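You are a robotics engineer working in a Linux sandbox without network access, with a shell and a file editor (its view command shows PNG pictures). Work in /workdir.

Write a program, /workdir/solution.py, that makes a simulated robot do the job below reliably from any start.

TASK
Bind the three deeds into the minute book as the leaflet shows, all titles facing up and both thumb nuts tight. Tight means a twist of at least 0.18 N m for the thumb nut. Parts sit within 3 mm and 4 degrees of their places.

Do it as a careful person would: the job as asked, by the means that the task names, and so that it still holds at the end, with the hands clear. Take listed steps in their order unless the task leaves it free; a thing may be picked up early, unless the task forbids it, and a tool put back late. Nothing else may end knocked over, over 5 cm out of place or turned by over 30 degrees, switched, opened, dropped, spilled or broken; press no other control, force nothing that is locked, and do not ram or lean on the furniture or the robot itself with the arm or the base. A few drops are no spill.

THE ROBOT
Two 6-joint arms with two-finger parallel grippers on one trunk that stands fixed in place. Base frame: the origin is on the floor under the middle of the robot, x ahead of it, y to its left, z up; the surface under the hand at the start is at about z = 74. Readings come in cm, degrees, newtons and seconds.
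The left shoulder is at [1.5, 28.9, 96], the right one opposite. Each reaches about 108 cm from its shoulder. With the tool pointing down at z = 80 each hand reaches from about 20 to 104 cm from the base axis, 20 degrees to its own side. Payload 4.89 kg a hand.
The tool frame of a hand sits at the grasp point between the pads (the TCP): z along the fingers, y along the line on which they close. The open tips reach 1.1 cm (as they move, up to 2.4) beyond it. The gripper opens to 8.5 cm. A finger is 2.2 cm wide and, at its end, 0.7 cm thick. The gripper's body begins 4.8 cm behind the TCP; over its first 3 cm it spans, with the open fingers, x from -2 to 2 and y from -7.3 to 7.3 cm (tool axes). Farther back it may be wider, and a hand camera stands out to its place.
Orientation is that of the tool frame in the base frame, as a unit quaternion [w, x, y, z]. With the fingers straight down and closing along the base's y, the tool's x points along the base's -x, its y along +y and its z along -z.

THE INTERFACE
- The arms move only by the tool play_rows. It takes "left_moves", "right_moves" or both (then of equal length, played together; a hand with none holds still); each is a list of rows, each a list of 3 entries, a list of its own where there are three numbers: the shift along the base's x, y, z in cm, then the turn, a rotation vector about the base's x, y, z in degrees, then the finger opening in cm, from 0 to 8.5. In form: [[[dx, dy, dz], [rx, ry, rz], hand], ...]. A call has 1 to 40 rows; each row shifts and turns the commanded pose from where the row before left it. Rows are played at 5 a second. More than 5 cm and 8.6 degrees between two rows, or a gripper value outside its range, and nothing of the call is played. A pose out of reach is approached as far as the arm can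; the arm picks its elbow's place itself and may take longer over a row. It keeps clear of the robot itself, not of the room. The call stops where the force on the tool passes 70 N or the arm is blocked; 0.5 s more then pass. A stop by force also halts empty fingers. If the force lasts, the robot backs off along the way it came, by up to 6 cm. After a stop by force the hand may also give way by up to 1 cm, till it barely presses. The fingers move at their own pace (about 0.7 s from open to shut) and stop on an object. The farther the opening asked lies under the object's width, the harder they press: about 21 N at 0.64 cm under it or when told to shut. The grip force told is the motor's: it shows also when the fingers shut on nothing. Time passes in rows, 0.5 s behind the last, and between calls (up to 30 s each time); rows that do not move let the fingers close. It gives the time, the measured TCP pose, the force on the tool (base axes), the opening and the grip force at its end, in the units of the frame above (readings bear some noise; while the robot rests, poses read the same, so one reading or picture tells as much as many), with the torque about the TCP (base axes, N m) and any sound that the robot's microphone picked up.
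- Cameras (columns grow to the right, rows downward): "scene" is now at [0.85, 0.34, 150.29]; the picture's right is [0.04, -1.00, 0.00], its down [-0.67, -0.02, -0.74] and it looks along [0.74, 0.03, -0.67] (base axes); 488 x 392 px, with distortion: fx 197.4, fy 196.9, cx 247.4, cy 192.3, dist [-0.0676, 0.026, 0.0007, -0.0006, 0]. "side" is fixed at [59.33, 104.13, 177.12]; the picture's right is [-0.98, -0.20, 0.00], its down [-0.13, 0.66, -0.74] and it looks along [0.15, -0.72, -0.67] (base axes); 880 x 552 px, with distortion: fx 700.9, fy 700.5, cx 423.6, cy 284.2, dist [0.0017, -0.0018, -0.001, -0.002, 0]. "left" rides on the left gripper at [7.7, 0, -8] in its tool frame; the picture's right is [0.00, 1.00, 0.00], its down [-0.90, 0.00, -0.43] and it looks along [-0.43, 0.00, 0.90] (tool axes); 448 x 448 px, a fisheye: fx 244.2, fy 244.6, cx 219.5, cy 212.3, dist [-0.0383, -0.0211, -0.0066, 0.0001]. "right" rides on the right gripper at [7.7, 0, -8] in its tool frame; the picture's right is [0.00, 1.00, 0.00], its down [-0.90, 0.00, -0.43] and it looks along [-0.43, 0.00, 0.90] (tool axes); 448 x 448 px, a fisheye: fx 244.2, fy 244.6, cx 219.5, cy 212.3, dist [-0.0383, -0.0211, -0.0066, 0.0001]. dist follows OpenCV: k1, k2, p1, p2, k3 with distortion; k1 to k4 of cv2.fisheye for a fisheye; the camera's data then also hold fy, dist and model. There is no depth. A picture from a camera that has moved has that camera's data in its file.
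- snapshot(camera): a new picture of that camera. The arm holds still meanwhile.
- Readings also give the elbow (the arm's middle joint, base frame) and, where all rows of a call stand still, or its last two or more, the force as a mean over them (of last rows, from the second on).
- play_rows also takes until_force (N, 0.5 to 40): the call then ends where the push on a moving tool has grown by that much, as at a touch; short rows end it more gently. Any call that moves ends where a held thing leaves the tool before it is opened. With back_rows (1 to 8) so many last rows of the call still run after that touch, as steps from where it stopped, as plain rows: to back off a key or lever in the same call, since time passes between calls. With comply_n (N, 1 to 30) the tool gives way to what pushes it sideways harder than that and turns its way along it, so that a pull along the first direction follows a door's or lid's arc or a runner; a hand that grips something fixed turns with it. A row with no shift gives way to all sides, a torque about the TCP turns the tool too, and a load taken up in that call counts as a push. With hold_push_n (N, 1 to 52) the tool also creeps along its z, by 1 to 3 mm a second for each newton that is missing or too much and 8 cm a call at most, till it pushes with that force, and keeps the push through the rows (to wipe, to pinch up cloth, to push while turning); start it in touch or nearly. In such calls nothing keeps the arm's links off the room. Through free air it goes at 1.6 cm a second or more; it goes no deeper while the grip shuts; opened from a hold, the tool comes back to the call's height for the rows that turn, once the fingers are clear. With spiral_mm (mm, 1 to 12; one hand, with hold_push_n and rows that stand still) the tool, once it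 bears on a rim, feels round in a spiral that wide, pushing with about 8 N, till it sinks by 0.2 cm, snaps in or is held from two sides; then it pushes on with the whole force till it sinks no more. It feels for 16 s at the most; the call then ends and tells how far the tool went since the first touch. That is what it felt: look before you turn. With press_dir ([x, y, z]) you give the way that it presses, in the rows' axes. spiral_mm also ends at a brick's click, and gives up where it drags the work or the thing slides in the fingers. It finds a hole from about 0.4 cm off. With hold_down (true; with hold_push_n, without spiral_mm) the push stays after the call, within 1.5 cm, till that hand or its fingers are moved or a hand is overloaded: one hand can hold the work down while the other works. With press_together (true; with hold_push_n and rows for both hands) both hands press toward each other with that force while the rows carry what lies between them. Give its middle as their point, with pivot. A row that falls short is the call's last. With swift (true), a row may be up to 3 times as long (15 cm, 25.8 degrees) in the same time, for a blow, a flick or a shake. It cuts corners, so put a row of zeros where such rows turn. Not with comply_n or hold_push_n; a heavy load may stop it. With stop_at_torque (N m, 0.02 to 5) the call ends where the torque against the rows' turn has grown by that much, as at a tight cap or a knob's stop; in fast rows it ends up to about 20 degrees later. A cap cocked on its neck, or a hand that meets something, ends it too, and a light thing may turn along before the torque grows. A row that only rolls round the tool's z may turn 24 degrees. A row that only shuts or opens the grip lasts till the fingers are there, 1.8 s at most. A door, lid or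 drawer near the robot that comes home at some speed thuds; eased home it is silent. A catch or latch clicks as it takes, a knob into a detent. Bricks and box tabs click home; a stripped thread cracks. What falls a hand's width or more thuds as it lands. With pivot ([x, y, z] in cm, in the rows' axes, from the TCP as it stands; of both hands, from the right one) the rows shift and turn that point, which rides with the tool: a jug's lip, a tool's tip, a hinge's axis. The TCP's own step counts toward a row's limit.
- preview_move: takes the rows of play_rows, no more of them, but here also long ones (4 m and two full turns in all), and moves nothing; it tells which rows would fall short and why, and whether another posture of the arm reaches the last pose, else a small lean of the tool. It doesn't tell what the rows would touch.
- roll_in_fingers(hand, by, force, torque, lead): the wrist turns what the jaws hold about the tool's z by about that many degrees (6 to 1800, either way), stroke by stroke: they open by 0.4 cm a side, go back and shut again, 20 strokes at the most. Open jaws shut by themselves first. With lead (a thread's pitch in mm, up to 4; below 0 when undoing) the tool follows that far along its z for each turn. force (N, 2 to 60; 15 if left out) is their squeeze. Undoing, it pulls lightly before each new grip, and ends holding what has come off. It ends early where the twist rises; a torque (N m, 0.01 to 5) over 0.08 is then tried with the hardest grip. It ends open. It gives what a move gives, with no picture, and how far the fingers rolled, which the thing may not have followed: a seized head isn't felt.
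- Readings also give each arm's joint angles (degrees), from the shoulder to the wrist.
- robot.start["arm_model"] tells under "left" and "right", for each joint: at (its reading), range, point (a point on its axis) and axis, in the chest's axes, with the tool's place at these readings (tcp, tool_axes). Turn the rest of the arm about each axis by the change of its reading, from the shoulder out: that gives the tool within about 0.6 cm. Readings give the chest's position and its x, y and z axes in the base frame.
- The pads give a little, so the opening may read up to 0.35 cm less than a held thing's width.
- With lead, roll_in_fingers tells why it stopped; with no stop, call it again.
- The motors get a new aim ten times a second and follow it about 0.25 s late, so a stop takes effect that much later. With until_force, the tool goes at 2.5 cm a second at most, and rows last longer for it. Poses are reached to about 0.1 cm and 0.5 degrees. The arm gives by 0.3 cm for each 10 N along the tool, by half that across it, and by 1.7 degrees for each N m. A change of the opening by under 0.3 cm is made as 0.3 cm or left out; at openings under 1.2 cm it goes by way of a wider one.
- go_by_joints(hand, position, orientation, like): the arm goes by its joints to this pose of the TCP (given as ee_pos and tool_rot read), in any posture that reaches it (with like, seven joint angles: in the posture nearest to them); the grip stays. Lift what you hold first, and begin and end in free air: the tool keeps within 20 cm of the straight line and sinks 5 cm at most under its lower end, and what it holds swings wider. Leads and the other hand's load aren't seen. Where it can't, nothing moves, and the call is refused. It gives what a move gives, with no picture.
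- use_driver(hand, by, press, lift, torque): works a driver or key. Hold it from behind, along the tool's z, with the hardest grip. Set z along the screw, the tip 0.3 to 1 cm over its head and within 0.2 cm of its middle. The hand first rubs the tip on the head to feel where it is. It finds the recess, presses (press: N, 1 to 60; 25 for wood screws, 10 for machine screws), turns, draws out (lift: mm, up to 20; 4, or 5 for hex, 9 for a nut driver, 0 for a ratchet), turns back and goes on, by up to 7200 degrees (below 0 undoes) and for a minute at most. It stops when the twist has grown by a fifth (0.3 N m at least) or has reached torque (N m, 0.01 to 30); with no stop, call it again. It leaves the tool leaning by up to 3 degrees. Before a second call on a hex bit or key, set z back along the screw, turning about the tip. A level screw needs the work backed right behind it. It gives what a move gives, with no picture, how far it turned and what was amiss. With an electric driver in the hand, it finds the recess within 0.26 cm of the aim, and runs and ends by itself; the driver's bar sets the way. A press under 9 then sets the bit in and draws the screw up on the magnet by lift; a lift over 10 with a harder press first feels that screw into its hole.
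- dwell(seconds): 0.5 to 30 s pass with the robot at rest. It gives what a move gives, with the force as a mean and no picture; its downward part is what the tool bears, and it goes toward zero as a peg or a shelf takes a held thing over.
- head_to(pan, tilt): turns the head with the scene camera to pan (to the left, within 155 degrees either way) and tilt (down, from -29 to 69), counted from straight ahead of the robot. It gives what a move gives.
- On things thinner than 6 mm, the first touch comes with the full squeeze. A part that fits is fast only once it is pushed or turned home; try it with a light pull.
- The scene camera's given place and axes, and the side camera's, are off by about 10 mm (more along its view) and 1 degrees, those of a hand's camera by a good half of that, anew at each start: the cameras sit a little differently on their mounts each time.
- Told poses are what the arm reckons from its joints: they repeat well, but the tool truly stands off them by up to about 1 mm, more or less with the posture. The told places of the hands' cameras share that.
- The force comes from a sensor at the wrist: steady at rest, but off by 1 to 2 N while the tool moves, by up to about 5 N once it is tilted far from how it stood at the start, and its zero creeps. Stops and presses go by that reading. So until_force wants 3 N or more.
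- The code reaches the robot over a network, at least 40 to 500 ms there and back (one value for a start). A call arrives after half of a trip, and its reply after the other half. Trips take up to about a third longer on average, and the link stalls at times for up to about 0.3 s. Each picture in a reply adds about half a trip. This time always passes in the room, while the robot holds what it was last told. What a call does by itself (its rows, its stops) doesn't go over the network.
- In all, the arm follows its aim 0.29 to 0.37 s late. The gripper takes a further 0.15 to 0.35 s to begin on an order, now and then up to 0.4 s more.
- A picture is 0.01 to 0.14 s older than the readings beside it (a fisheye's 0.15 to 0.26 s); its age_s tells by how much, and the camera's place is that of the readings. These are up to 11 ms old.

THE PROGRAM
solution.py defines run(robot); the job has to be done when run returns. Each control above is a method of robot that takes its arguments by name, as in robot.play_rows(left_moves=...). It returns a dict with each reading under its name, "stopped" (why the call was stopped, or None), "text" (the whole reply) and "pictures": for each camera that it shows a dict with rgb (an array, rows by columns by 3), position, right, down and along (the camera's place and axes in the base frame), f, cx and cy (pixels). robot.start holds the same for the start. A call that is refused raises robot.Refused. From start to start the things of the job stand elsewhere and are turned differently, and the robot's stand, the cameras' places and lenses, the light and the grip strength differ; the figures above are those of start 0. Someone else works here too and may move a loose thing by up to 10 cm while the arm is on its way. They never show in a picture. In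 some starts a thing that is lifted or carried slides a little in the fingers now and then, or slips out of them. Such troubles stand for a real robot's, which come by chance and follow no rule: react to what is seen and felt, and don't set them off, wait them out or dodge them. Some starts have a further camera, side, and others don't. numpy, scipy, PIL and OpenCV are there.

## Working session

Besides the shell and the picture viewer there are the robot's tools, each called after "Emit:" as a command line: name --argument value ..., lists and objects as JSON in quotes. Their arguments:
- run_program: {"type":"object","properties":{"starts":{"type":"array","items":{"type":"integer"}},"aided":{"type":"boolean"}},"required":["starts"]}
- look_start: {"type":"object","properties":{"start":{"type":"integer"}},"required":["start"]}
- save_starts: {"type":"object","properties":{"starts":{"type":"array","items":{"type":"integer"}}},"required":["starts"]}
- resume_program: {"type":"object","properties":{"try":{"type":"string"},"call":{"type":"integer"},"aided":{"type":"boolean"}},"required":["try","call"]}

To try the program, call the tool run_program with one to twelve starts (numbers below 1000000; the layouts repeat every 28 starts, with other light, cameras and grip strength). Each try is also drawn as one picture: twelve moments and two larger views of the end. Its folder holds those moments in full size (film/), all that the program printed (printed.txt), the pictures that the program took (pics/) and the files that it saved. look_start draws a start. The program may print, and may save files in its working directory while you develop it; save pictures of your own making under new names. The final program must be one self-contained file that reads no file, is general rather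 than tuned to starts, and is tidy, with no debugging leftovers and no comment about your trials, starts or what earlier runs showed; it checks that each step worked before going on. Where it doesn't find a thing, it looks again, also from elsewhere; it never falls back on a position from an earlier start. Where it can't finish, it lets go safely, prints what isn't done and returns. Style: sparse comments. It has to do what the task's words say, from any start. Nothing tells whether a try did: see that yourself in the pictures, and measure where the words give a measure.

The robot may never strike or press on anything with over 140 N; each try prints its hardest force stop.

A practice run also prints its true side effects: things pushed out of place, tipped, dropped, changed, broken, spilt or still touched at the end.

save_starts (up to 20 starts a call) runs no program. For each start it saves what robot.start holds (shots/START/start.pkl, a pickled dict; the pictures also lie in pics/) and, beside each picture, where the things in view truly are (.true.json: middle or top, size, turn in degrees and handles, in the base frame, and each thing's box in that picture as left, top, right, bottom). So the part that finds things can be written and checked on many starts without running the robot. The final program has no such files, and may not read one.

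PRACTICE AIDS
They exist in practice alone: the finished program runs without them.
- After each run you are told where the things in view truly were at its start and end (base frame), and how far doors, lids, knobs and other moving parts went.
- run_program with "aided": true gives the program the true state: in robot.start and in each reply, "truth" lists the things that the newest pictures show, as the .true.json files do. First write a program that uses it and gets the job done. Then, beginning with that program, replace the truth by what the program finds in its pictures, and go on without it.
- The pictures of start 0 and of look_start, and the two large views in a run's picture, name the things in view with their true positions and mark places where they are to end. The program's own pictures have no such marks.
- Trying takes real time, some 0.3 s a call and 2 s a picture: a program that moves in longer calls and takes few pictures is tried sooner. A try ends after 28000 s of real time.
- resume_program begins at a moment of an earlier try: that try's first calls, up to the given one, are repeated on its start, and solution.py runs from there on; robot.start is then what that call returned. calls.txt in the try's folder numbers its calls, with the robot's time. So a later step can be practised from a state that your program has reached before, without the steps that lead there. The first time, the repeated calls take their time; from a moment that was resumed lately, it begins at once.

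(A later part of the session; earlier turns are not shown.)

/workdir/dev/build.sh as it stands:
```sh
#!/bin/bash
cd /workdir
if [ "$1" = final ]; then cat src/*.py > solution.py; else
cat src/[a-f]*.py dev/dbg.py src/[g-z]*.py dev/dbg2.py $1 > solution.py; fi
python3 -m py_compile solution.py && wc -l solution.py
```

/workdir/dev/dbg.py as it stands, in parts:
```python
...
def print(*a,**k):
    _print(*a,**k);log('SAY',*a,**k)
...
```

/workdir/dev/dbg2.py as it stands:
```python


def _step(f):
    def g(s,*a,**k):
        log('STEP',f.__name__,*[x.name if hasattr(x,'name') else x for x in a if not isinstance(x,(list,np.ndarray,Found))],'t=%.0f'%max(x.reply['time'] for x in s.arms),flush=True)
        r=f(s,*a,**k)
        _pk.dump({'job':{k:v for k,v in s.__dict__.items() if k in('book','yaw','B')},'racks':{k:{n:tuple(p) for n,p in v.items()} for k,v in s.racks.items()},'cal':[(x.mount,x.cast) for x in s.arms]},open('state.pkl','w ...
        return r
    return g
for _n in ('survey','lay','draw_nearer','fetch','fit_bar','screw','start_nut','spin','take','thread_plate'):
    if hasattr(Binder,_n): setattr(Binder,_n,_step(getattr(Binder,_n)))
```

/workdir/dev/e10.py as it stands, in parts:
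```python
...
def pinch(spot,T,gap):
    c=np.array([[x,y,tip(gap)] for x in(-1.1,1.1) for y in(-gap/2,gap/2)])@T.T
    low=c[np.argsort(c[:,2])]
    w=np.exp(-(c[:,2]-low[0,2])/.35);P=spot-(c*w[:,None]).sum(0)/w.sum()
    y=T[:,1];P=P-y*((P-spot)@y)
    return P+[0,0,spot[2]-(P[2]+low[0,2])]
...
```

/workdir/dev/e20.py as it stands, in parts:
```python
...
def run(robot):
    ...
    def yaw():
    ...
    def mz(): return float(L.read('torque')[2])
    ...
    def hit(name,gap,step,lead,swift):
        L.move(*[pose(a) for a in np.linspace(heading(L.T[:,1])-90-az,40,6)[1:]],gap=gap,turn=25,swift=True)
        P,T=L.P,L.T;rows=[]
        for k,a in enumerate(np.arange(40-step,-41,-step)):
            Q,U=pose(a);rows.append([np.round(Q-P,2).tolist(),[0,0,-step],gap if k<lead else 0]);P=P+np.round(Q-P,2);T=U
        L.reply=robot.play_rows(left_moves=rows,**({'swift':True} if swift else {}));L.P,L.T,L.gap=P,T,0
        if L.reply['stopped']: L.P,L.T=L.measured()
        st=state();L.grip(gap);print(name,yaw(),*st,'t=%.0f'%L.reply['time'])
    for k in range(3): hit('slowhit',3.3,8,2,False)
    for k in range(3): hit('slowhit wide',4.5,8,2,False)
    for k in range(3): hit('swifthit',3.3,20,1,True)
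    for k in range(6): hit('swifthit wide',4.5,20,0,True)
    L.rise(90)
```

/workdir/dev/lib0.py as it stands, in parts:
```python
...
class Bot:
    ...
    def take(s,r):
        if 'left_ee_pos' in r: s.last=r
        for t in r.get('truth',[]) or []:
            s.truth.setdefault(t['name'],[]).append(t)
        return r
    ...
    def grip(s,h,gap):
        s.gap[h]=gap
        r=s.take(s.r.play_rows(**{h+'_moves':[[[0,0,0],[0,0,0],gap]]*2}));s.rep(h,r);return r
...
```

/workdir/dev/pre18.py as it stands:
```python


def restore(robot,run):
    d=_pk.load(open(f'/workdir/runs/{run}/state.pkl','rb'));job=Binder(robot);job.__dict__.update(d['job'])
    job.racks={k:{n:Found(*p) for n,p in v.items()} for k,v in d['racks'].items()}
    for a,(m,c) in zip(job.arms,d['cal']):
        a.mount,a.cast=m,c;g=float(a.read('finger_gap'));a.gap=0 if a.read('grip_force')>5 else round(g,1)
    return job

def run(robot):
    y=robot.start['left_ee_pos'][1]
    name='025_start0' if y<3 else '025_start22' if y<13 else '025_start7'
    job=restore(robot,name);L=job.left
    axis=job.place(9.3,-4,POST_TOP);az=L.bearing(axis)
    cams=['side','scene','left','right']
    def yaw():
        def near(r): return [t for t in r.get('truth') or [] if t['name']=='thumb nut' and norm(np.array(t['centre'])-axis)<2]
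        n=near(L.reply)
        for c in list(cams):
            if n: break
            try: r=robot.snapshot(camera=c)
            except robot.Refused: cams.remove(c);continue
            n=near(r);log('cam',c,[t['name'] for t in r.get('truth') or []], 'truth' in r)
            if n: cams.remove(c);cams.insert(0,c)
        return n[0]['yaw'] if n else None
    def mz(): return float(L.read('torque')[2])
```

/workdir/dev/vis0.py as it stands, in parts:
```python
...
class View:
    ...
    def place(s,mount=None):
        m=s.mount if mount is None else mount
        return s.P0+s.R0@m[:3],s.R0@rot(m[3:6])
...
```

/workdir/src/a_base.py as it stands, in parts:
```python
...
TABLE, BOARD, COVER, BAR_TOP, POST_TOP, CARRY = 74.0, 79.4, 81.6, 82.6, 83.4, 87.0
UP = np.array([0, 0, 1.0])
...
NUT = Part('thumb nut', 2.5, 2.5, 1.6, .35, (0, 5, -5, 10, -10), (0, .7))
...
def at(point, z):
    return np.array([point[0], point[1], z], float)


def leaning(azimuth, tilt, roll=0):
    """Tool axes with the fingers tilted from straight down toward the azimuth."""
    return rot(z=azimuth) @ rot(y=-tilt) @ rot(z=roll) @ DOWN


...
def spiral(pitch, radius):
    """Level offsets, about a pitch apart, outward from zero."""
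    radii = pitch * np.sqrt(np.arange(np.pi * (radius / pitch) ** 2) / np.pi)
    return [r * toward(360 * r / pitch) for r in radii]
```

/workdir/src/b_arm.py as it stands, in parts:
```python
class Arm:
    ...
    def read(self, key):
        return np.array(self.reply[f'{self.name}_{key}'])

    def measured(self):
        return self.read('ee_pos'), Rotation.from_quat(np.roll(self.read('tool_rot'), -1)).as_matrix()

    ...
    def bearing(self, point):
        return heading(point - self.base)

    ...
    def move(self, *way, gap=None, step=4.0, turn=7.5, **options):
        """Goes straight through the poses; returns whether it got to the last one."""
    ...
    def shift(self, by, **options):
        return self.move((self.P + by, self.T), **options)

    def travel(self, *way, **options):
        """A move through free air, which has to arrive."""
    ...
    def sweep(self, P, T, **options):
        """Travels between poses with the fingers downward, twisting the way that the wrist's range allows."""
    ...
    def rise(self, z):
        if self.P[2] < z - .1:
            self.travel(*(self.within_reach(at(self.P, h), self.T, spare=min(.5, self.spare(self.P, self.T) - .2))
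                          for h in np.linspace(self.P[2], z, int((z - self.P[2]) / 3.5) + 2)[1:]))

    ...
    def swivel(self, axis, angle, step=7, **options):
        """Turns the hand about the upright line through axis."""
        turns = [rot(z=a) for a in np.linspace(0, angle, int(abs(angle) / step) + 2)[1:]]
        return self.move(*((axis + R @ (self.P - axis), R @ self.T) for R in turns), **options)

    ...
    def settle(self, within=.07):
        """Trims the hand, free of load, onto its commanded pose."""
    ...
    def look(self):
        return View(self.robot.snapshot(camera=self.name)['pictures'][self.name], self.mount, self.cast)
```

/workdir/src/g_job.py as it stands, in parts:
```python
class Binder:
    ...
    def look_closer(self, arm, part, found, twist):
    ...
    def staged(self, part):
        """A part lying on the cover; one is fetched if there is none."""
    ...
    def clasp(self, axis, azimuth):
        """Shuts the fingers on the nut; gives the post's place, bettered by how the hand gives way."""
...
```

```bash
cd /workdir; python3 - <<'E'
s=open('/workdir/dev/e20.py').read()
s=s[:s.index("    for k in range(3): hit('slowhit',")]
s+='''    L.swivel(axis,80);L.grip(6);L.grip(0);L.swivel(axis,-80);L.grip(3.3);print('still from 6',yaw())
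    for k in range(4): hit('slowhit 6',6,8,1,False)
    for k in range(4): hit('slowhit 8',8,8,0,False)
    L.grip(3.3);L.swivel(axis,80);base=[]
    for k in range(20): L.swivel(axis,-3,step=3.1);base.append(mz())
    axis=job.clasp(axis,az+40);got=[]
    for k in range(20): L.swivel(axis,-3,step=3.1);got.append(mz())
    b=np.polyval(np.polyfit(range(20),base,2),range(20));print(np.array(base)-b);print(np.array(got)-b,yaw())
    L.grip(3.3)
    L.rise(90)
'''
open('/workdir/dev/e21.py','w').write(s)
E
dev/build.sh dev/e21.py
```

```text
1087 solution.py
```

Emit:
resume_program --try "025_start0" --call 287 --aided true

```text
start 0: the program ran to its end; ended at 705 s after 88 calls; force stops 0; side effects: none; picture: runs/030_start0/film.png
truly, at the start (base frame, cm): yellow punched deed middle [83.1, -32.5, 85.5], turned 1.0 degrees; green punched deed middle [82.8, 27.3, 85.5], turned 175.0 degrees; blue punched deed middle [83.0, -23.5, 85.5], turned 1.0 degrees; red book cover middle [83.6, 36.3, 86.0], turned 175.0 degrees; clamp bar middle [67.6, 12.8, 74.5], turned -95.0 degrees; thumb nut middle [86.3, 48.9, 74.8], turned -99.0 degrees; thumb nut middle [88.4, -16.8, 74.8], turned 90.0 degrees; back board middle [86.4, 4.0, 81.2], turned -95.0 degrees
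truly, at the end (base frame, cm): yellow punched deed middle [86.3, 4.1, 79.7], turned -95.0 degrees; green punched deed middle [86.3, 4.1, 80.3], turned -95.0 degrees; blue punched deed middle [86.3, 4.1, 80.9], turned -95.0 degrees; red book cover middle [86.3, 4.0, 81.4], turned -95.0 degrees; clamp bar middle [95.5, 3.4, 82.1], turned -94.0 degrees; thumb nut middle [95.1, -0.6, 83.4], turned -135.0 degrees; thumb nut middle [84.0, -6.8, 82.4], turned 15.0 degrees; back board middle [86.3, 4.1, 81.2], turned -95.0 degrees; leaflet middle [117.7, 8.3, 87.3], turned -103.0 degrees; deed holder middle [83.0, -28.0, 77.0], turned -90.0 degrees; deed holder middle [83.2, 31.8, 77.0], turned -95.0 degrees
plain -125.0
still from 6 -126.0
slowhit 6 -126.0 2.48 20.9 [-0.7 -1.7 -0.4] [-0.15  0.06  0.11] None t=607
slowhit 6 -127.0 2.48 20.5 [ 0.8 -2.8  0.1] [-0.12  0.19  0.03] None t=613
slowhit 6 -129.0 2.48 20.2 [ 1.8 -4.6  1.2] [-0.17  0.06  0.07] None t=620
slowhit 6 -131.0 2.48 20.4 [-1.8 -3.6  0.7] [-0.16  0.21  0.04] None t=627
slowhit 8 -132.0 2.48 20.1 [-1.6 -3.7  1. ] [-0.11  0.12  0.02] None t=634
slowhit 8 -132.0 2.48 20.8 [-1.1 -3.4  0.5] [-0.19  0.22  0.  ] None t=640
slowhit 8 -133.0 2.48 21.1 [-0.1 -4.8  0.5] [-0.14  0.18  0.07] None t=647
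slowhit 8 -134.0 2.48 21.1 [-0.6 -3.7  0.5] [-0.15  0.17 -0.02] None t=654
[ 0.02 -0.01 -0.04 -0.01 -0.02  0.01  0.07 -0.   -0.01 -0.01 -0.   -0.   -0.    0.03 -0.01 -0.03 -0.02  0.01  0.02 -0.  ]
[ 0.19  0.23  0.16  0.2   0.17  0.15  0.17  0.09 -0.06  0.03  0.07  0.18  0.2   0.23  0.12  0.14  0.18  0.15  0.15  0.18] -135.0
```

```bash
cd /workdir; for s in 1 16 17; do echo "=== $s"; awk '/STEP start_nut/{f=1} /STEP spin/{f=0} f' runs/025_start$s/printed.txt | grep -vE "^(LOOK|FIND find_(bar|nut) None)" | sed -E 's/dR \[[^]]*\] //; s/ M \[[^]]*\]//' | cut -c1-150 | awk '/STEP|FIND/ || ($0 ~ /g 2\.[45]/ && $0 ~ / 8[56]\.[0-9]+ *\] dP/) || /NOTOK|again/' | head -75; done
```

```text
=== 1
STEP start_nut -16.723340061909553 t=485
FIND find_nut Found(point=([81.8 ,  9.44, 81.6 ]), yaw=0, score=np.float32(0.99377936)) 0.0s
FIND find_nut Found(point=([76.51,  8.79, 81.6 ]), yaw=0, score=np.float32(0.96975034)) 0.0s
FIND find_bar Found(point=([92.55, 20.24, 81.6 ]), yaw=(90.0), score=(0.22448127752355962)) 0.3s
FIND find_nut Found(point=([81.94,  9.5 , 81.6 ]), yaw=0, score=np.float32(0.9843343)) 0.0s
STEP take left thumb nut t=492
  t=505 l [92.18 15.95 86.79] dP [0.03 0.01 0.1 ] F [0.3, 1.0, 0.8] g 2.48 37.8
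  t=506 l [92.2  15.97 86.63] dP [ 0.05  0.03 -0.06] F [0.3, 0.9, 0.4] g 2.48 37.8
  t=508 l [92.08 15.92 86.73] dP [-0.07 -0.02  0.04] F [0.0, 1.1, 0.6] g 2.48 37.9
  t=509 l [92.18 15.98 86.6 ] dP [ 0.03  0.04 -0.09] F [-0.4, 0.8, 0.3] g 2.48 38.0
  t=510 l [92.13 15.84 86.7 ] dP [-0.02 -0.1   0.01] F [0.2, 1.0, 0.3] g 2.48 37.3
  t=511 l [92.14 15.88 86.09] dP [-0.01 -0.06  0.21] F [-0.8, 2.2, 4.1] g 2.48 37.7
  t=513 l [92.19 16.14 86.09] dP [-0.03 -0.08  0.21] F [-0.4, -1.1, 3.5] g 2.48 38.0
  t=514 l [92.19 16.13 86.1 ] dP [-0.03 -0.09 -0.33] F [-0.9, 0.5, -8.1] g 2.48 38.3
  t=516 l [92.2  16.13 86.09] dP [-0.02 -0.09  0.01] F [-2.7, 1.1, -4.3] g 2.48 37.7
  t=522 l [92.06 16.01 85.45] dP [-0.04 -0.02  0.09] F [0.3, 2.9, 1.4] g 2.48 37.8
  t=523 l [92.06 16.01 85.45] dP [-0.03  0.01  0.09] F [0.3, 2.9, 1.3] g 2.48 38.2
STEP start_nut -11.763998635780071 t=597
FIND find_nut Found(point=([76.43,  8.64, 81.6 ]), yaw=0, score=np.float32(0.9741415)) 0.0s
FIND find_nut Found(point=([76.39,  8.81, 81.6 ]), yaw=0, score=np.float32(0.93637556)) 0.0s
STEP take left thumb nut t=601
  t=612 l [91.95 23.92 86.65] dP [-0.04 -0.03  0.01] F [0.1, 0.9, 0.6] g 2.48 37.7
  t=614 l [91.96 24.   86.33] dP [-0.03  0.05  0.5 ] F [-1.5, 1.5, 8.2] g 2.52 37.4
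  t=616 l [92.02 24.27 86.3 ] dP [-0.06 -0.01  0.47] F [-1.9, -1.6, 7.4] g 2.52 37.9
  t=617 l [92.03 24.27 86.31] dP [-0.05 -0.01 -0.07] F [-0.5, -0.1, -1.6] g 2.52 37.9
  t=618 l [92.05 24.24 86.33] dP [-0.03 -0.04 -0.35] F [-1.2, -0.3, -9.4] g 2.52 37.5
  t=621 l [91.76 23.91 86.58] dP [-0.12  0.01 -0.06] F [0.3, 0.5, 0.2] g 2.52 37.5
  t=623 l [91.9  23.85 86.74] dP [ 0.02 -0.05  0.1 ] F [0.3, 0.6, 0.0] g 2.52 38.1
  t=624 l [91.99 23.99 86.62] dP [ 0.11  0.09 -0.02] F [0.3, 0.7, 0.1] g 2.52 37.5
  t=625 l [91.83 23.81 86.68] dP [-0.05 -0.09  0.04] F [0.5, 1.1, 0.2] g 2.52 37.3
  t=626 l [91.88 23.97 86.67] dP [0.   0.07 0.03] F [0.2, 0.8, 0.0] g 2.52 37.9
  t=628 l [91.91 23.94 86.53] dP [0.03 0.04 0.72] F [1.0, 1.3, 11.2] g 2.52 37.6
  t=630 l [91.92 24.2  86.51] dP [-0.05 -0.04  0.7 ] F [-4.4, -2.8, 11.7] g 2.52 38.1
  t=631 l [91.93 24.29 86.29] dP [-0.04  0.05 -0.07] F [-0.6, -1.3, 0.5] g 2.52 37.5
  t=632 l [91.96 24.3  86.66] dP [-0.01  0.06  0.  ] F [-0.2, 0.2, -0.2] g 2.52 37.4
  t=634 l [92.02 23.86 86.69] dP [-0.02  0.07  0.05] F [-0.3, 0.6, 0.1] g 2.48 38.1
  t=635 l [92.05 23.82 86.54] dP [ 0.01  0.03 -0.1 ] F [-0.2, 0.9, 0.4] g 2.48 37.9
  t=636 l [92.08 23.71 86.63] dP [ 0.04 -0.08 -0.01] F [-0.1, 0.5, 0.2] g 2.48 37.2
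  t=637 l [92.06 23.85 86.71] dP [0.02 0.06 0.07] F [0.2, 0.6, 0.1] g 2.48 37.6
  t=638 l [91.98 23.79 86.59] dP [-0.06 -0.   -0.05] F [0.1, 0.6, 0.3] g 2.48 37.4
  t=640 l [91.99 23.84 86.52] dP [-0.05  0.05  0.63] F [-0.8, 1.3, 10.0] g 2.48 37.8
  t=642 l [92.02 24.02 86.48] dP [-0.11 -0.1   0.59] F [-2.5, -1.9, 10.5] g 2.48 37.0
  t=643 l [92.03 24.01 86.49] dP [-0.1  -0.11  0.05] F [-3.8, -0.9, 2.0] g 2.48 37.7
  t=644 l [92.04 24.01 86.49] dP [-0.09 -0.11 -0.25] F [-1.3, 0.1, -4.3] g 2.48 37.4
  t=646 l [92.19 23.89 86.64] dP [ 0.01 -0.03  0.  ] F [0.2, 1.0, 0.3] g 2.48 37.3
  t=648 l [92.17 23.87 86.55] dP [-0.01 -0.05  0.71] F [-1.1, 1.1, 10.5] g 2.48 37.4
  t=650 l [92.2  24.09 86.5 ] dP [-0.07 -0.16  0.66] F [-0.8, -3.9, 12.3] g 2.48 37.4
  t=651 l [92.21 24.09 86.51] dP [-0.06 -0.16  0.12] F [0.6, -2.7, 2.7] g 2.48 37.8
  t=652 l [92.21 24.1  86.51] dP [-0.06 -0.15 -0.18] F [1.2, -2.6, -0.5] g 2.48 37.8
  t=654 l [92.13 24.03 86.71] dP [-0.01 -0.08  0.07] F [2.2, -2.4, -0.5] g 2.48 37.2
  t=655 l [92.09 24.07 86.64] dP [-0.05 -0.04  0.  ] F [1.0, -3.2, 0.7] g 2.48 37.8
  t=657 l [92.09 24.07 86.51] dP [-0.05 -0.04  0.67] F [0.1, -3.3, 12.4] g 2.48 37.9
  t=659 l [92.14 24.22 86.5 ] dP [-0.09 -0.22  0.66] F [-2.7, -8.2, 12.1] g 2.48 37.9
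  t=660 l [92.15 24.21 86.5 ] dP [-0.08 -0.23  0.11] F [-1.2, -6.8, 4.0] g 2.48 37.9
  t=661 l [92.15 24.21 86.5 ] dP [-0.08 -0.23 -0.19] F [0.8, -8.6, -1.2] g 2.48 37.8
  t=663 l [92.08 24.08 86.57] dP [ 0.11 -0.12 -0.07] F [7.5, -6.9, -0.9] g 2.48 37.6
  t=664 l [92.06 24.06 86.58] dP [ 0.09 -0.14 -0.06] F [8.9, -9.5, -0.5] g 2.48 37.7
  t=665 l [92.   24.07 86.65] dP [ 0.03 -0.13  0.01] F [11.9, -14.1, -1.9] g 2.48 37.9
  t=666 l [91.99 24.08 86.67] dP [ 0.02 -0.12  0.03] F [12.8, -15.5, -1.1] g 2.48 37.8
  t=667 l [91.98 24.09 86.69] dP [ 0.01 -0.11  0.05] F [14.4, -17.9, -1.2] g 2.48 37.6
  t=669 l [91.99 24.07 86.51] dP [ 0.02 -0.13  0.72] F [12.6, -17.2, 9.1] g 2.48 37.9
  t=671 l [91.99 24.25 86.49] dP [-0.07 -0.28  0.7 ] F [9.8, -21.7, 10.7] g 2.48 37.7
  t=672 l [91.99 24.24 86.5 ] dP [-0.07 -0.29  0.16] F [8.3, -21.1, 2.7] g 2.48 37.5
  t=673 l [91.99 24.24 86.5 ] dP [-0.07 -0.29 -0.14] F [8.9, -21.2, -2.2] g 2.48 37.7
  t=675 l [91.9  24.07 86.6 ] dP [ 0.12 -0.06 -0.04] F [17.3, -16.9, -1.5] g 2.48 38.1
  t=676 l [91.89 24.07 86.63] dP [ 0.11 -0.06 -0.01] F [20.2, -17.1, -1.5] g 2.48 38.2
  t=677 l [91.89 24.08 86.69] dP [ 0.11 -0.05  0.05] F [21.6, -18.8, -1.8] g 2.48 37.7
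  t=678 l [91.77 24.08 86.74] dP [-0.01 -0.05  0.1 ] F [20.8, -19.8, 0.1] g 2.48 38.0
  t=679 l [91.71 24.06 86.77] dP [-0.07 -0.07  0.13] F [20.2, -21.6, 0.6] g 2.48 37.7
  t=681 l [91.21 24.82 86.64] dP [-0.57  0.69  0.93] F [0.7, -1.6, 16.0] g 2.48 38.2
  t=683 l [91.3  25.5  86.25] dP [-0.57  1.03  0.54] F [-1.0, 3.7, 10.3] g 2.48 38.1
  t=684 l [91.28 25.44 86.25] dP [-0.59  0.97 -0.01] F [-1.2, 3.0, 2.6] g 2.48 38.0
  t=685 l [91.23 25.2  86.41] dP [-0.64  0.73 -0.15] F [-0.2, 0.4, -0.4] g 2.48 37.7
  t=688 l [91.09 24.75 86.58] dP [-0.6   0.79 -0.06] F [-0.3, 1.6, 0.9] g 2.48 37.6
  t=688 l [91.48 24.1  86.88] dP [-0.21  0.14  0.24] F [-7.0, 4.1, 5.5] g 2.48 37.8
=== 16
STEP start_nut -17.62608155951959 t=500
FIND find_nut Found(point=([83.43, 28.86, 81.6 ]), yaw=0, score=np.float32(0.9964046)) 0.0s
FIND find_nut Found(point=([83.45, 28.83, 81.6 ]), yaw=0, score=np.float32(0.9536513)) 0.0s
STEP take left thumb nut t=508
  t=519 l [98.05 12.46 86.73] dP [-0.1  -0.01  0.  ] F [0.6, 1.8, -0.1] g 2.48 34.7
  t=520 l [98.19 12.46 86.73] dP [ 0.04 -0.01  0.  ] F [1.2, 2.1, -0.3] g 2.48 34.5
  t=521 l [98.18 12.47 86.27] dP [0.03 0.   0.34] F [0.4, 1.2, 5.9] g 2.48 34.3
  t=523 l [98.25 12.78 86.28] dP [ 0.04 -0.04  0.35] F [1.2, 0.0, 5.0] g 2.48 35.0
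  t=524 l [98.2  12.75 86.4 ] dP [-0.01 -0.07 -0.08] F [-1.3, -0.6, 0.2] g 2.48 34.7
  t=526 l [98.29 12.81 86.79] dP [ 0.08 -0.01  0.01] F [2.0, 1.8, 0.0] g 2.48 34.7
  t=528 l [98.12 12.41 86.73] dP [ 0.07 -0.02  0.  ] F [1.0, 1.5, 0.3] g 2.48 34.8
  t=528 l [98.11 12.4  86.73] dP [ 0.06 -0.03  0.  ] F [1.1, 1.6, 0.4] g 2.48 35.0
  t=530 l [98.01 12.47 86.24] dP [-0.04  0.04  0.31] F [-0.7, 4.4, 4.8] g 2.48 34.5
  t=532 l [98.1  12.69 86.21] dP [-0.01 -0.08  0.28] F [1.8, 0.8, 2.8] g 2.48 34.9
  t=533 l [98.1  12.69 86.21] dP [-0.01 -0.08 -0.27] F [3.7, -1.1, -3.9] g 2.48 34.8
  t=534 l [98.1  12.7  86.21] dP [-0.01 -0.07  0.08] F [2.0, -1.5, -0.6] g 2.48 34.6
  t=540 l [98.1  12.59 85.36] dP [-0.    0.01 -0.  ] F [1.6, 1.5, 1.1] g 2.48 34.8
  t=541 l [98.1  12.59 85.36] dP [-0. -0. -0.] F [1.7, 1.7, 1.4] g 2.48 35.0
STEP start_nut -12.962938179292065 t=652
FIND find_nut Found(point=([81.78,  6.73, 81.6 ]), yaw=0, score=np.float32(0.9697653)) 0.0s
FIND find_nut Found(point=([82.  ,  6.76, 81.6 ]), yaw=0, score=np.float32(0.9855784)) 0.0s
STEP take left thumb nut t=656
  t=667 l [98.73 20.49 86.68] dP [ 0.02  0.01 -0.01] F [0.8, 1.6, 0.1] g 2.52 34.2
  t=669 l [98.69 20.48 86.12] dP [-0.02  0.    0.22] F [0.2, 2.0, 3.0] g 2.52 34.6
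  t=671 l [98.74 20.66 86.08] dP [-0.05 -0.16  0.18] F [1.9, -1.4, 3.1] g 2.52 35.0
  t=672 l [98.72 20.7  86.09] dP [-0.07 -0.12 -0.36] F [2.7, -1.8, -3.8] g 2.52 34.3
  t=673 l [98.72 20.71 86.08] dP [-0.07 -0.11 -0.02] F [-1.2, -0.8, 0.3] g 2.52 34.9
  t=678 l [98.72 20.6  85.34] dP [ 0.02  0.07 -0.02] F [1.7, 3.4, 1.2] g 2.48 35.4
  t=679 l [98.72 20.6  85.34] dP [ 0.    0.   -0.02] F [1.3, 1.9, 1.1] g 2.48 34.7
=== 17
STEP start_nut -26.618706911564086 t=497
FIND find_nut Found(point=([80.34, -7.37, 81.6 ]), yaw=0, score=np.float32(0.9879073)) 0.0s
FIND find_bar Found(point=([92.98,  3.48, 81.6 ]), yaw=(86.5), score=(0.1335159169381635)) 0.2s
FIND find_nut Found(point=([75.  , -6.91, 81.6 ]), yaw=0, score=np.float32(0.9621577)) 0.0s
FIND find_nut Found(point=([80.43, -7.32, 81.6 ]), yaw=0, score=np.float32(0.99944556)) 0.0s
STEP take left thumb nut t=504
  t=517 l [91.23 -0.82 86.77] dP [0.06 0.05 0.09] F [-1.5, -1.0, 2.2] g 2.48 32.7
  t=518 l [91.12 -0.85 86.66] dP [-0.05  0.02 -0.02] F [-1.7, -0.7, 1.9] g 2.48 32.8
  t=520 l [91.13 -0.88 86.07] dP [-0.04 -0.01  0.17] F [-2.0, -0.6, 5.8] g 2.48 33.2
  t=522 l [91.23 -0.66 86.06] dP [-0.08 -0.08  0.16] F [-1.0, -3.4, 3.6] g 2.48 33.3
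  t=523 l [91.25 -0.66 86.07] dP [-0.06 -0.08 -0.38] F [-2.3, -2.9, -5.6] g 2.48 32.6
  t=524 l [91.25 -0.66 86.06] dP [-0.06 -0.08 -0.04] F [-3.2, -2.4, 0.7] g 2.48 32.6
  t=530 l [91.18 -0.75 85.37] dP [0.02 0.04 0.01] F [-0.8, 1.4, 1.9] g 2.48 32.6
  t=532 l [91.18 -0.75 85.37] dP [ 0.   -0.    0.01] F [-1.2, 0.7, 1.8] g 2.48 33.2
STEP start_nut -22.056814485467196 t=678
FIND find_nut Found(point=([74.75, -6.77, 81.6 ]), yaw=0, score=np.float32(0.9527957)) 0.0s
FIND find_nut Found(point=([74.69, -6.66, 81.6 ]), yaw=0, score=np.float32(0.976685)) 0.0s
STEP take left thumb nut t=685
  t=698 l [91.75  7.08 86.71] dP [-0.02  0.02  0.06] F [-1.9, -1.0, 2.2] g 2.51 33.1
  t=700 l [91.78  7.07 86.2 ] dP [0.01 0.01 0.41] F [-3.2, -0.6, 9.2] g 2.51 32.8
  t=702 l [91.88  7.25 86.19] dP [-0.   -0.11  0.4 ] F [-2.3, -2.7, 7.4] g 2.51 32.8
  t=703 l [91.86  7.34 86.27] dP [-0.02 -0.02 -0.07] F [-1.4, 0.0, 0.0] g 2.51 33.1
  t=704 l [91.86  7.31 86.63] dP [-0.02 -0.05 -0.01] F [-0.7, -0.5, -0.2] g 2.51 32.4
  t=706 l [91.69  7.04 86.64] dP [ 0.02  0.02 -0.01] F [-2.0, -1.1, 2.0] g 2.51 32.6
  t=708 l [91.71  7.04 86.65] dP [0.04 0.02 0.  ] F [-2.1, -0.7, 2.2] g 2.51 32.4
  t=709 l [91.67  7.04 86.2 ] dP [0.   0.02 0.35] F [0.2, -0.7, 7.2] g 2.51 33.1
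  t=711 l [91.75  7.23 86.18] dP [-0.03 -0.09  0.33] F [-2.7, -1.4, 5.6] g 2.51 32.6
  t=712 l [91.72  7.41 86.24] dP [-0.06  0.09 -0.16] F [-2.0, 2.5, -0.7] g 2.48 33.1
  t=714 l [91.74  7.28 86.73] dP [-0.04 -0.04  0.03] F [-1.4, -0.5, -0.2] g 2.48 32.9
  t=716 l [91.83  6.91 86.7 ] dP [0.01 0.   0.05] F [-2.0, -1.2, 1.4] g 2.48 32.9
  t=717 l [91.79  6.9  86.6 ] dP [-0.03 -0.01 -0.05] F [-2.0, -0.9, 1.7] g 2.48 32.6
  t=718 l [91.81  6.9  86.67] dP [-0.01 -0.01  0.02] F [-2.0, -0.6, 2.0] g 2.48 32.8
  t=719 l [91.82  6.92 86.62] dP [-0.    0.01 -0.03] F [-2.3, -0.7, 1.7] g 2.48 32.8
  t=721 l [91.81  6.9  86.27] dP [-0.01 -0.01  0.39] F [-2.2, -0.7, 9.0] g 2.48 32.7
  t=723 l [91.92  7.17 86.28] dP [-0.01 -0.04  0.4 ] F [-3.5, -1.2, 6.5] g 2.48 32.7
  t=724 l [91.93  7.16 86.38] dP [ 0.   -0.05 -0.05] F [-1.7, -0.3, -0.2] g 2.48 33.0
  t=725 l [91.93  7.17 86.68] dP [ 0.   -0.04 -0.05] F [-1.7, -0.6, -0.2] g 2.48 33.1
  t=727 l [92.01  7.05 86.66] dP [0.04 0.02 0.01] F [-1.9, -1.2, 1.5] g 2.48 32.8
  t=729 l [92.03  7.04 86.3 ] dP [0.06 0.01 0.46] F [-2.9, -0.6, 8.4] g 2.48 33.4
  t=731 l [92.05  7.22 86.25] dP [-0.03 -0.11  0.41] F [-3.1, -2.7, 6.4] g 2.48 32.8
  t=732 l [92.08  7.38 86.33] dP [-0.    0.05 -0.06] F [-1.5, -0.7, -0.4] g 2.48 32.4
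  t=733 l [92.08  7.36 86.63] dP [-0.    0.03 -0.06] F [-0.9, -0.5, 0.1] g 2.48 32.6
  t=736 l [91.99  7.26 86.62] dP [ 0.06  0.04 -0.03] F [-1.9, -0.7, 2.0] g 2.48 32.8
  t=737 l [91.88  7.17 86.63] dP [-0.05 -0.05 -0.02] F [-1.8, -1.0, 2.1] g 2.48 32.9
  t=738 l [91.95  7.28 86.65] dP [0.02 0.06 0.  ] F [-1.8, -0.8, 1.8] g 2.48 32.5
  t=739 l [91.97  7.26 86.25] dP [0.04 0.04 0.4 ] F [0.2, -1.0, 8.8] g 2.48 32.8
  t=742 l [92.01  7.45 86.25] dP [-0.03 -0.07  0.4 ] F [-2.1, -2.2, 4.9] g 2.48 32.5
  t=743 l [92.01  7.46 86.39] dP [-0.03 -0.06 -0.01] F [-1.0, -0.3, -0.1] g 2.48 32.7
  t=744 l [92.02  7.47 86.71] dP [-0.02 -0.05  0.01] F [-1.4, -0.1, -0.2] g 2.48 33.3
  t=746 l [91.72  7.38 86.73] dP [-0.04  0.07  0.08] F [-2.2, -0.9, 1.7] g 2.48 33.0
  t=747 l [91.84  7.28 86.59] dP [ 0.08 -0.03 -0.06] F [-2.0, -1.0, 1.9] g 2.48 32.9
  t=748 l [91.73  7.27 86.68] dP [-0.03 -0.04  0.03] F [-1.7, -0.5, 1.8] g 2.48 32.8
  t=750 l [91.71  7.17 86.06] dP [-0.05 -0.14  0.24] F [-1.2, -4.1, 5.4] g 2.48 32.9
  t=752 l [91.79  7.39 86.07] dP [-0.08 -0.22  0.25] F [0.5, -5.7, 4.0] g 2.48 32.7
  t=753 l [91.8   7.39 86.08] dP [-0.07 -0.22 -0.29] F [-2.8, -5.2, -4.0] g 2.48 32.7
  t=754 l [91.8   7.39 86.07] dP [-0.07 -0.22  0.05] F [-2.6, -4.7, 0.7] g 2.48 32.9
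  t=761 l [91.64  7.3  85.39] dP [-0.08  0.04  0.03] F [-0.8, 1.2, 2.2] g 2.48 32.5
  t=762 l [91.64  7.3  85.39] dP [-0.08  0.03  0.03] F [-0.8, 1.7, 2.3] g 2.48 32.4
```

```bash
cd /workdir; grep -l spiral_mm dev/*.py; python3 - <<'E'
s=open('/workdir/dev/pre18.py').read()
s+='''    L.rise(90)
    post=job.place(9.3,4,POST_TOP);az=L.bearing(post);T=leaning(az+20,35)
    found=job.look_closer(L,NUT,job.staged(NUT),az+20)
    held=job.take(L,NUT,pinch(found.point+NUT.low*UP,T,2.5),T)-found.point
    L.sweep(at(post+held,CARRY+2),T)
    def rel(): return (L.measured()[0]-held-post).round(2)
    def hover(o):
        L.move((at(L.P,(post+held)[2]+.4),T));L.travel((post+held+[*o,.4],T));L.settle()
    for o in [(0,0),(.12,0),(.24,0),(-.12,0),(-.24,0),(0,.12),(0,.24),(0,-.12),(0,-.24)]:
        hover(o);a=rel();L.shift(-.8*UP,step=.3);print('place',o,a,rel(),L.read('contact_force'))
    for o in [(.3,0),(-.2,.25),(-.1,-.3),(0,0)]:
        hover(o);L.shift(-.5*UP,step=.3);t=L.reply['time']
        L.move((L.P,T),(L.P,T),hold_push_n=6,spiral_mm=5,press_dir=[0,0,-1]);L.P=L.measured()[0]
        print('spiral',o,rel(),L.read('contact_force'),'%.0fs'%(L.reply['time']-t),[l for l in L.reply['text'].split('\\n') if not l.startswith(_SKIP)])
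    for o in [(.25,0),(-.1,-.25)]:
        hover(o);L.shift(-.75*UP,step=.3);c=L.P
        for k,d in enumerate(spiral(.13,.45)):
            L.move((c+d,T));print('  scrub',(d[:2]+o).round(2),rel(),L.read('contact_force'))
            if rel()[2]<-.13: break
    hover((0,0));L.shift(-.8*UP,step=.3);print('place',rel())
    hover((0,0));L.rise(90);L.look()
'''
open('/workdir/dev/e22.py','w').write(s)
E
dev/build.sh dev/e22.py
```

```text
1085 solution.py
```

Emit:
resume_program --try "025_start0" --call 287 --aided true

```text
start 0: the program crashed; ended at 647 s after 54 calls; force stops 0; side effects: mb nut1 is still touched; picture: runs/031_start0/film.png
truly, at the start (base frame, cm): yellow punched deed middle [83.1, -32.5, 85.5], turned 1.0 degrees; green punched deed middle [82.8, 27.3, 85.5], turned 175.0 degrees; blue punched deed middle [83.0, -23.5, 85.5], turned 1.0 degrees; red book cover middle [83.6, 36.3, 86.0], turned 175.0 degrees; clamp bar middle [67.6, 12.8, 74.5], turned -95.0 degrees; thumb nut middle [86.3, 48.9, 74.8], turned -99.0 degrees; thumb nut middle [88.4, -16.8, 74.8], turned 90.0 degrees; back board middle [86.4, 4.0, 81.2], turned -95.0 degrees
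truly, at the end (base frame, cm): yellow punched deed middle [86.3, 3.9, 79.9], turned -95.0 degrees; green punched deed middle [86.2, 3.9, 80.5], turned -95.0 degrees; blue punched deed middle [86.3, 3.9, 81.1], turned -95.0 degrees; red book cover middle [86.3, 3.8, 81.6], turned -95.0 degrees; clamp bar middle [95.4, 3.2, 82.5], turned -94.0 degrees; thumb nut middle [95.0, -0.8, 83.8], turned -111.0 degrees; thumb nut middle [95.6, 7.2, 84.4], turned 19.0 degrees; back board middle [86.2, 3.9, 81.4], turned -95.0 degrees; leaflet middle [117.7, 8.3, 87.3], turned -103.0 degrees; deed holder middle [83.2, 31.8, 77.0], turned -95.0 degrees; deed holder middle [83.0, -28.0, 77.0], turned -90.0 degrees
place (0, 0) [-0.01 -0.01  0.46] [ 0.03  0.03 -0.05] [-0.2  0.6  4.9]
place (0.12, 0) [0.15 0.03 0.4 ] [ 0.12  0.01 -0.06] [0.1 0.2 4.6]
place (0.24, 0) [0.24 0.04 0.43] [0.25 0.04 0.03] [ 0.7 -0.4  5. ]
place (-0.12, 0) [-0.11  0.03  0.44] [-0.13  0.04  0.19] [ 0.  -0.2  8.7]
place (-0.24, 0) [-0.2   0.03  0.38] [-0.2   0.03  0.19] [0.1 0.3 8.8]
place (0, 0.12) [0.03 0.13 0.39] [0.04 0.13 0.17] [-0.1  0.3  8.8]
place (0, 0.24) [0.05 0.23 0.36] [0.02 0.25 0.18] [-0.2 -0.5  8.5]
place (0, -0.12) [-0.02 -0.17  0.44] [-0.01 -0.16  0.2 ] [ 0.6 -0.5  7.2]
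place (0, -0.24) [-0.01 -0.27  0.42] [ 0.01 -0.25  0.17] [0.5 0.  7.5]
spiral (0.3, 0) [ 0.26  0.05 -0.  ] [ 1.2 -0.5  1.1] 4s ['the left tool went since the first touch: [-0.03, 0.01, -0.01]', 'stopped in row 2 (left hand): it sank and bears again, or is held from two sides; the commanded pose is now the measured one']
spiral (-0.2, 0.25) [0.28 0.02 0.06] [ 2.6 -1.3  1. ] 8s ['the left tool went since the first touch: [0.42, -0.24, -0.11]', 'stopped in row 2 (left hand): it sank and bears again, or is held from two sides; the commanded pose is now the measured one']
Traceback (most recent call last):
  File "solution.py", line 1076, in run
    hover(o);L.shift(-.5*UP,step=.3);t=L.reply['time']
    ~~~~~^^^
  File "solution.py", line 1072, in hover
    L.move((at(L.P,(post+held)[2]+.4),T));L.travel((post+held+[*o,.4],T));L.settle()
                                          ~~~~~~~~^^^^^^^^^^^^^^^^^^^^^^^
  File "solution.py", line 160, in travel
    raise Trouble(f'the {self.name} arm did not get through')
<run_path>.Trouble: the left arm did not get through
```

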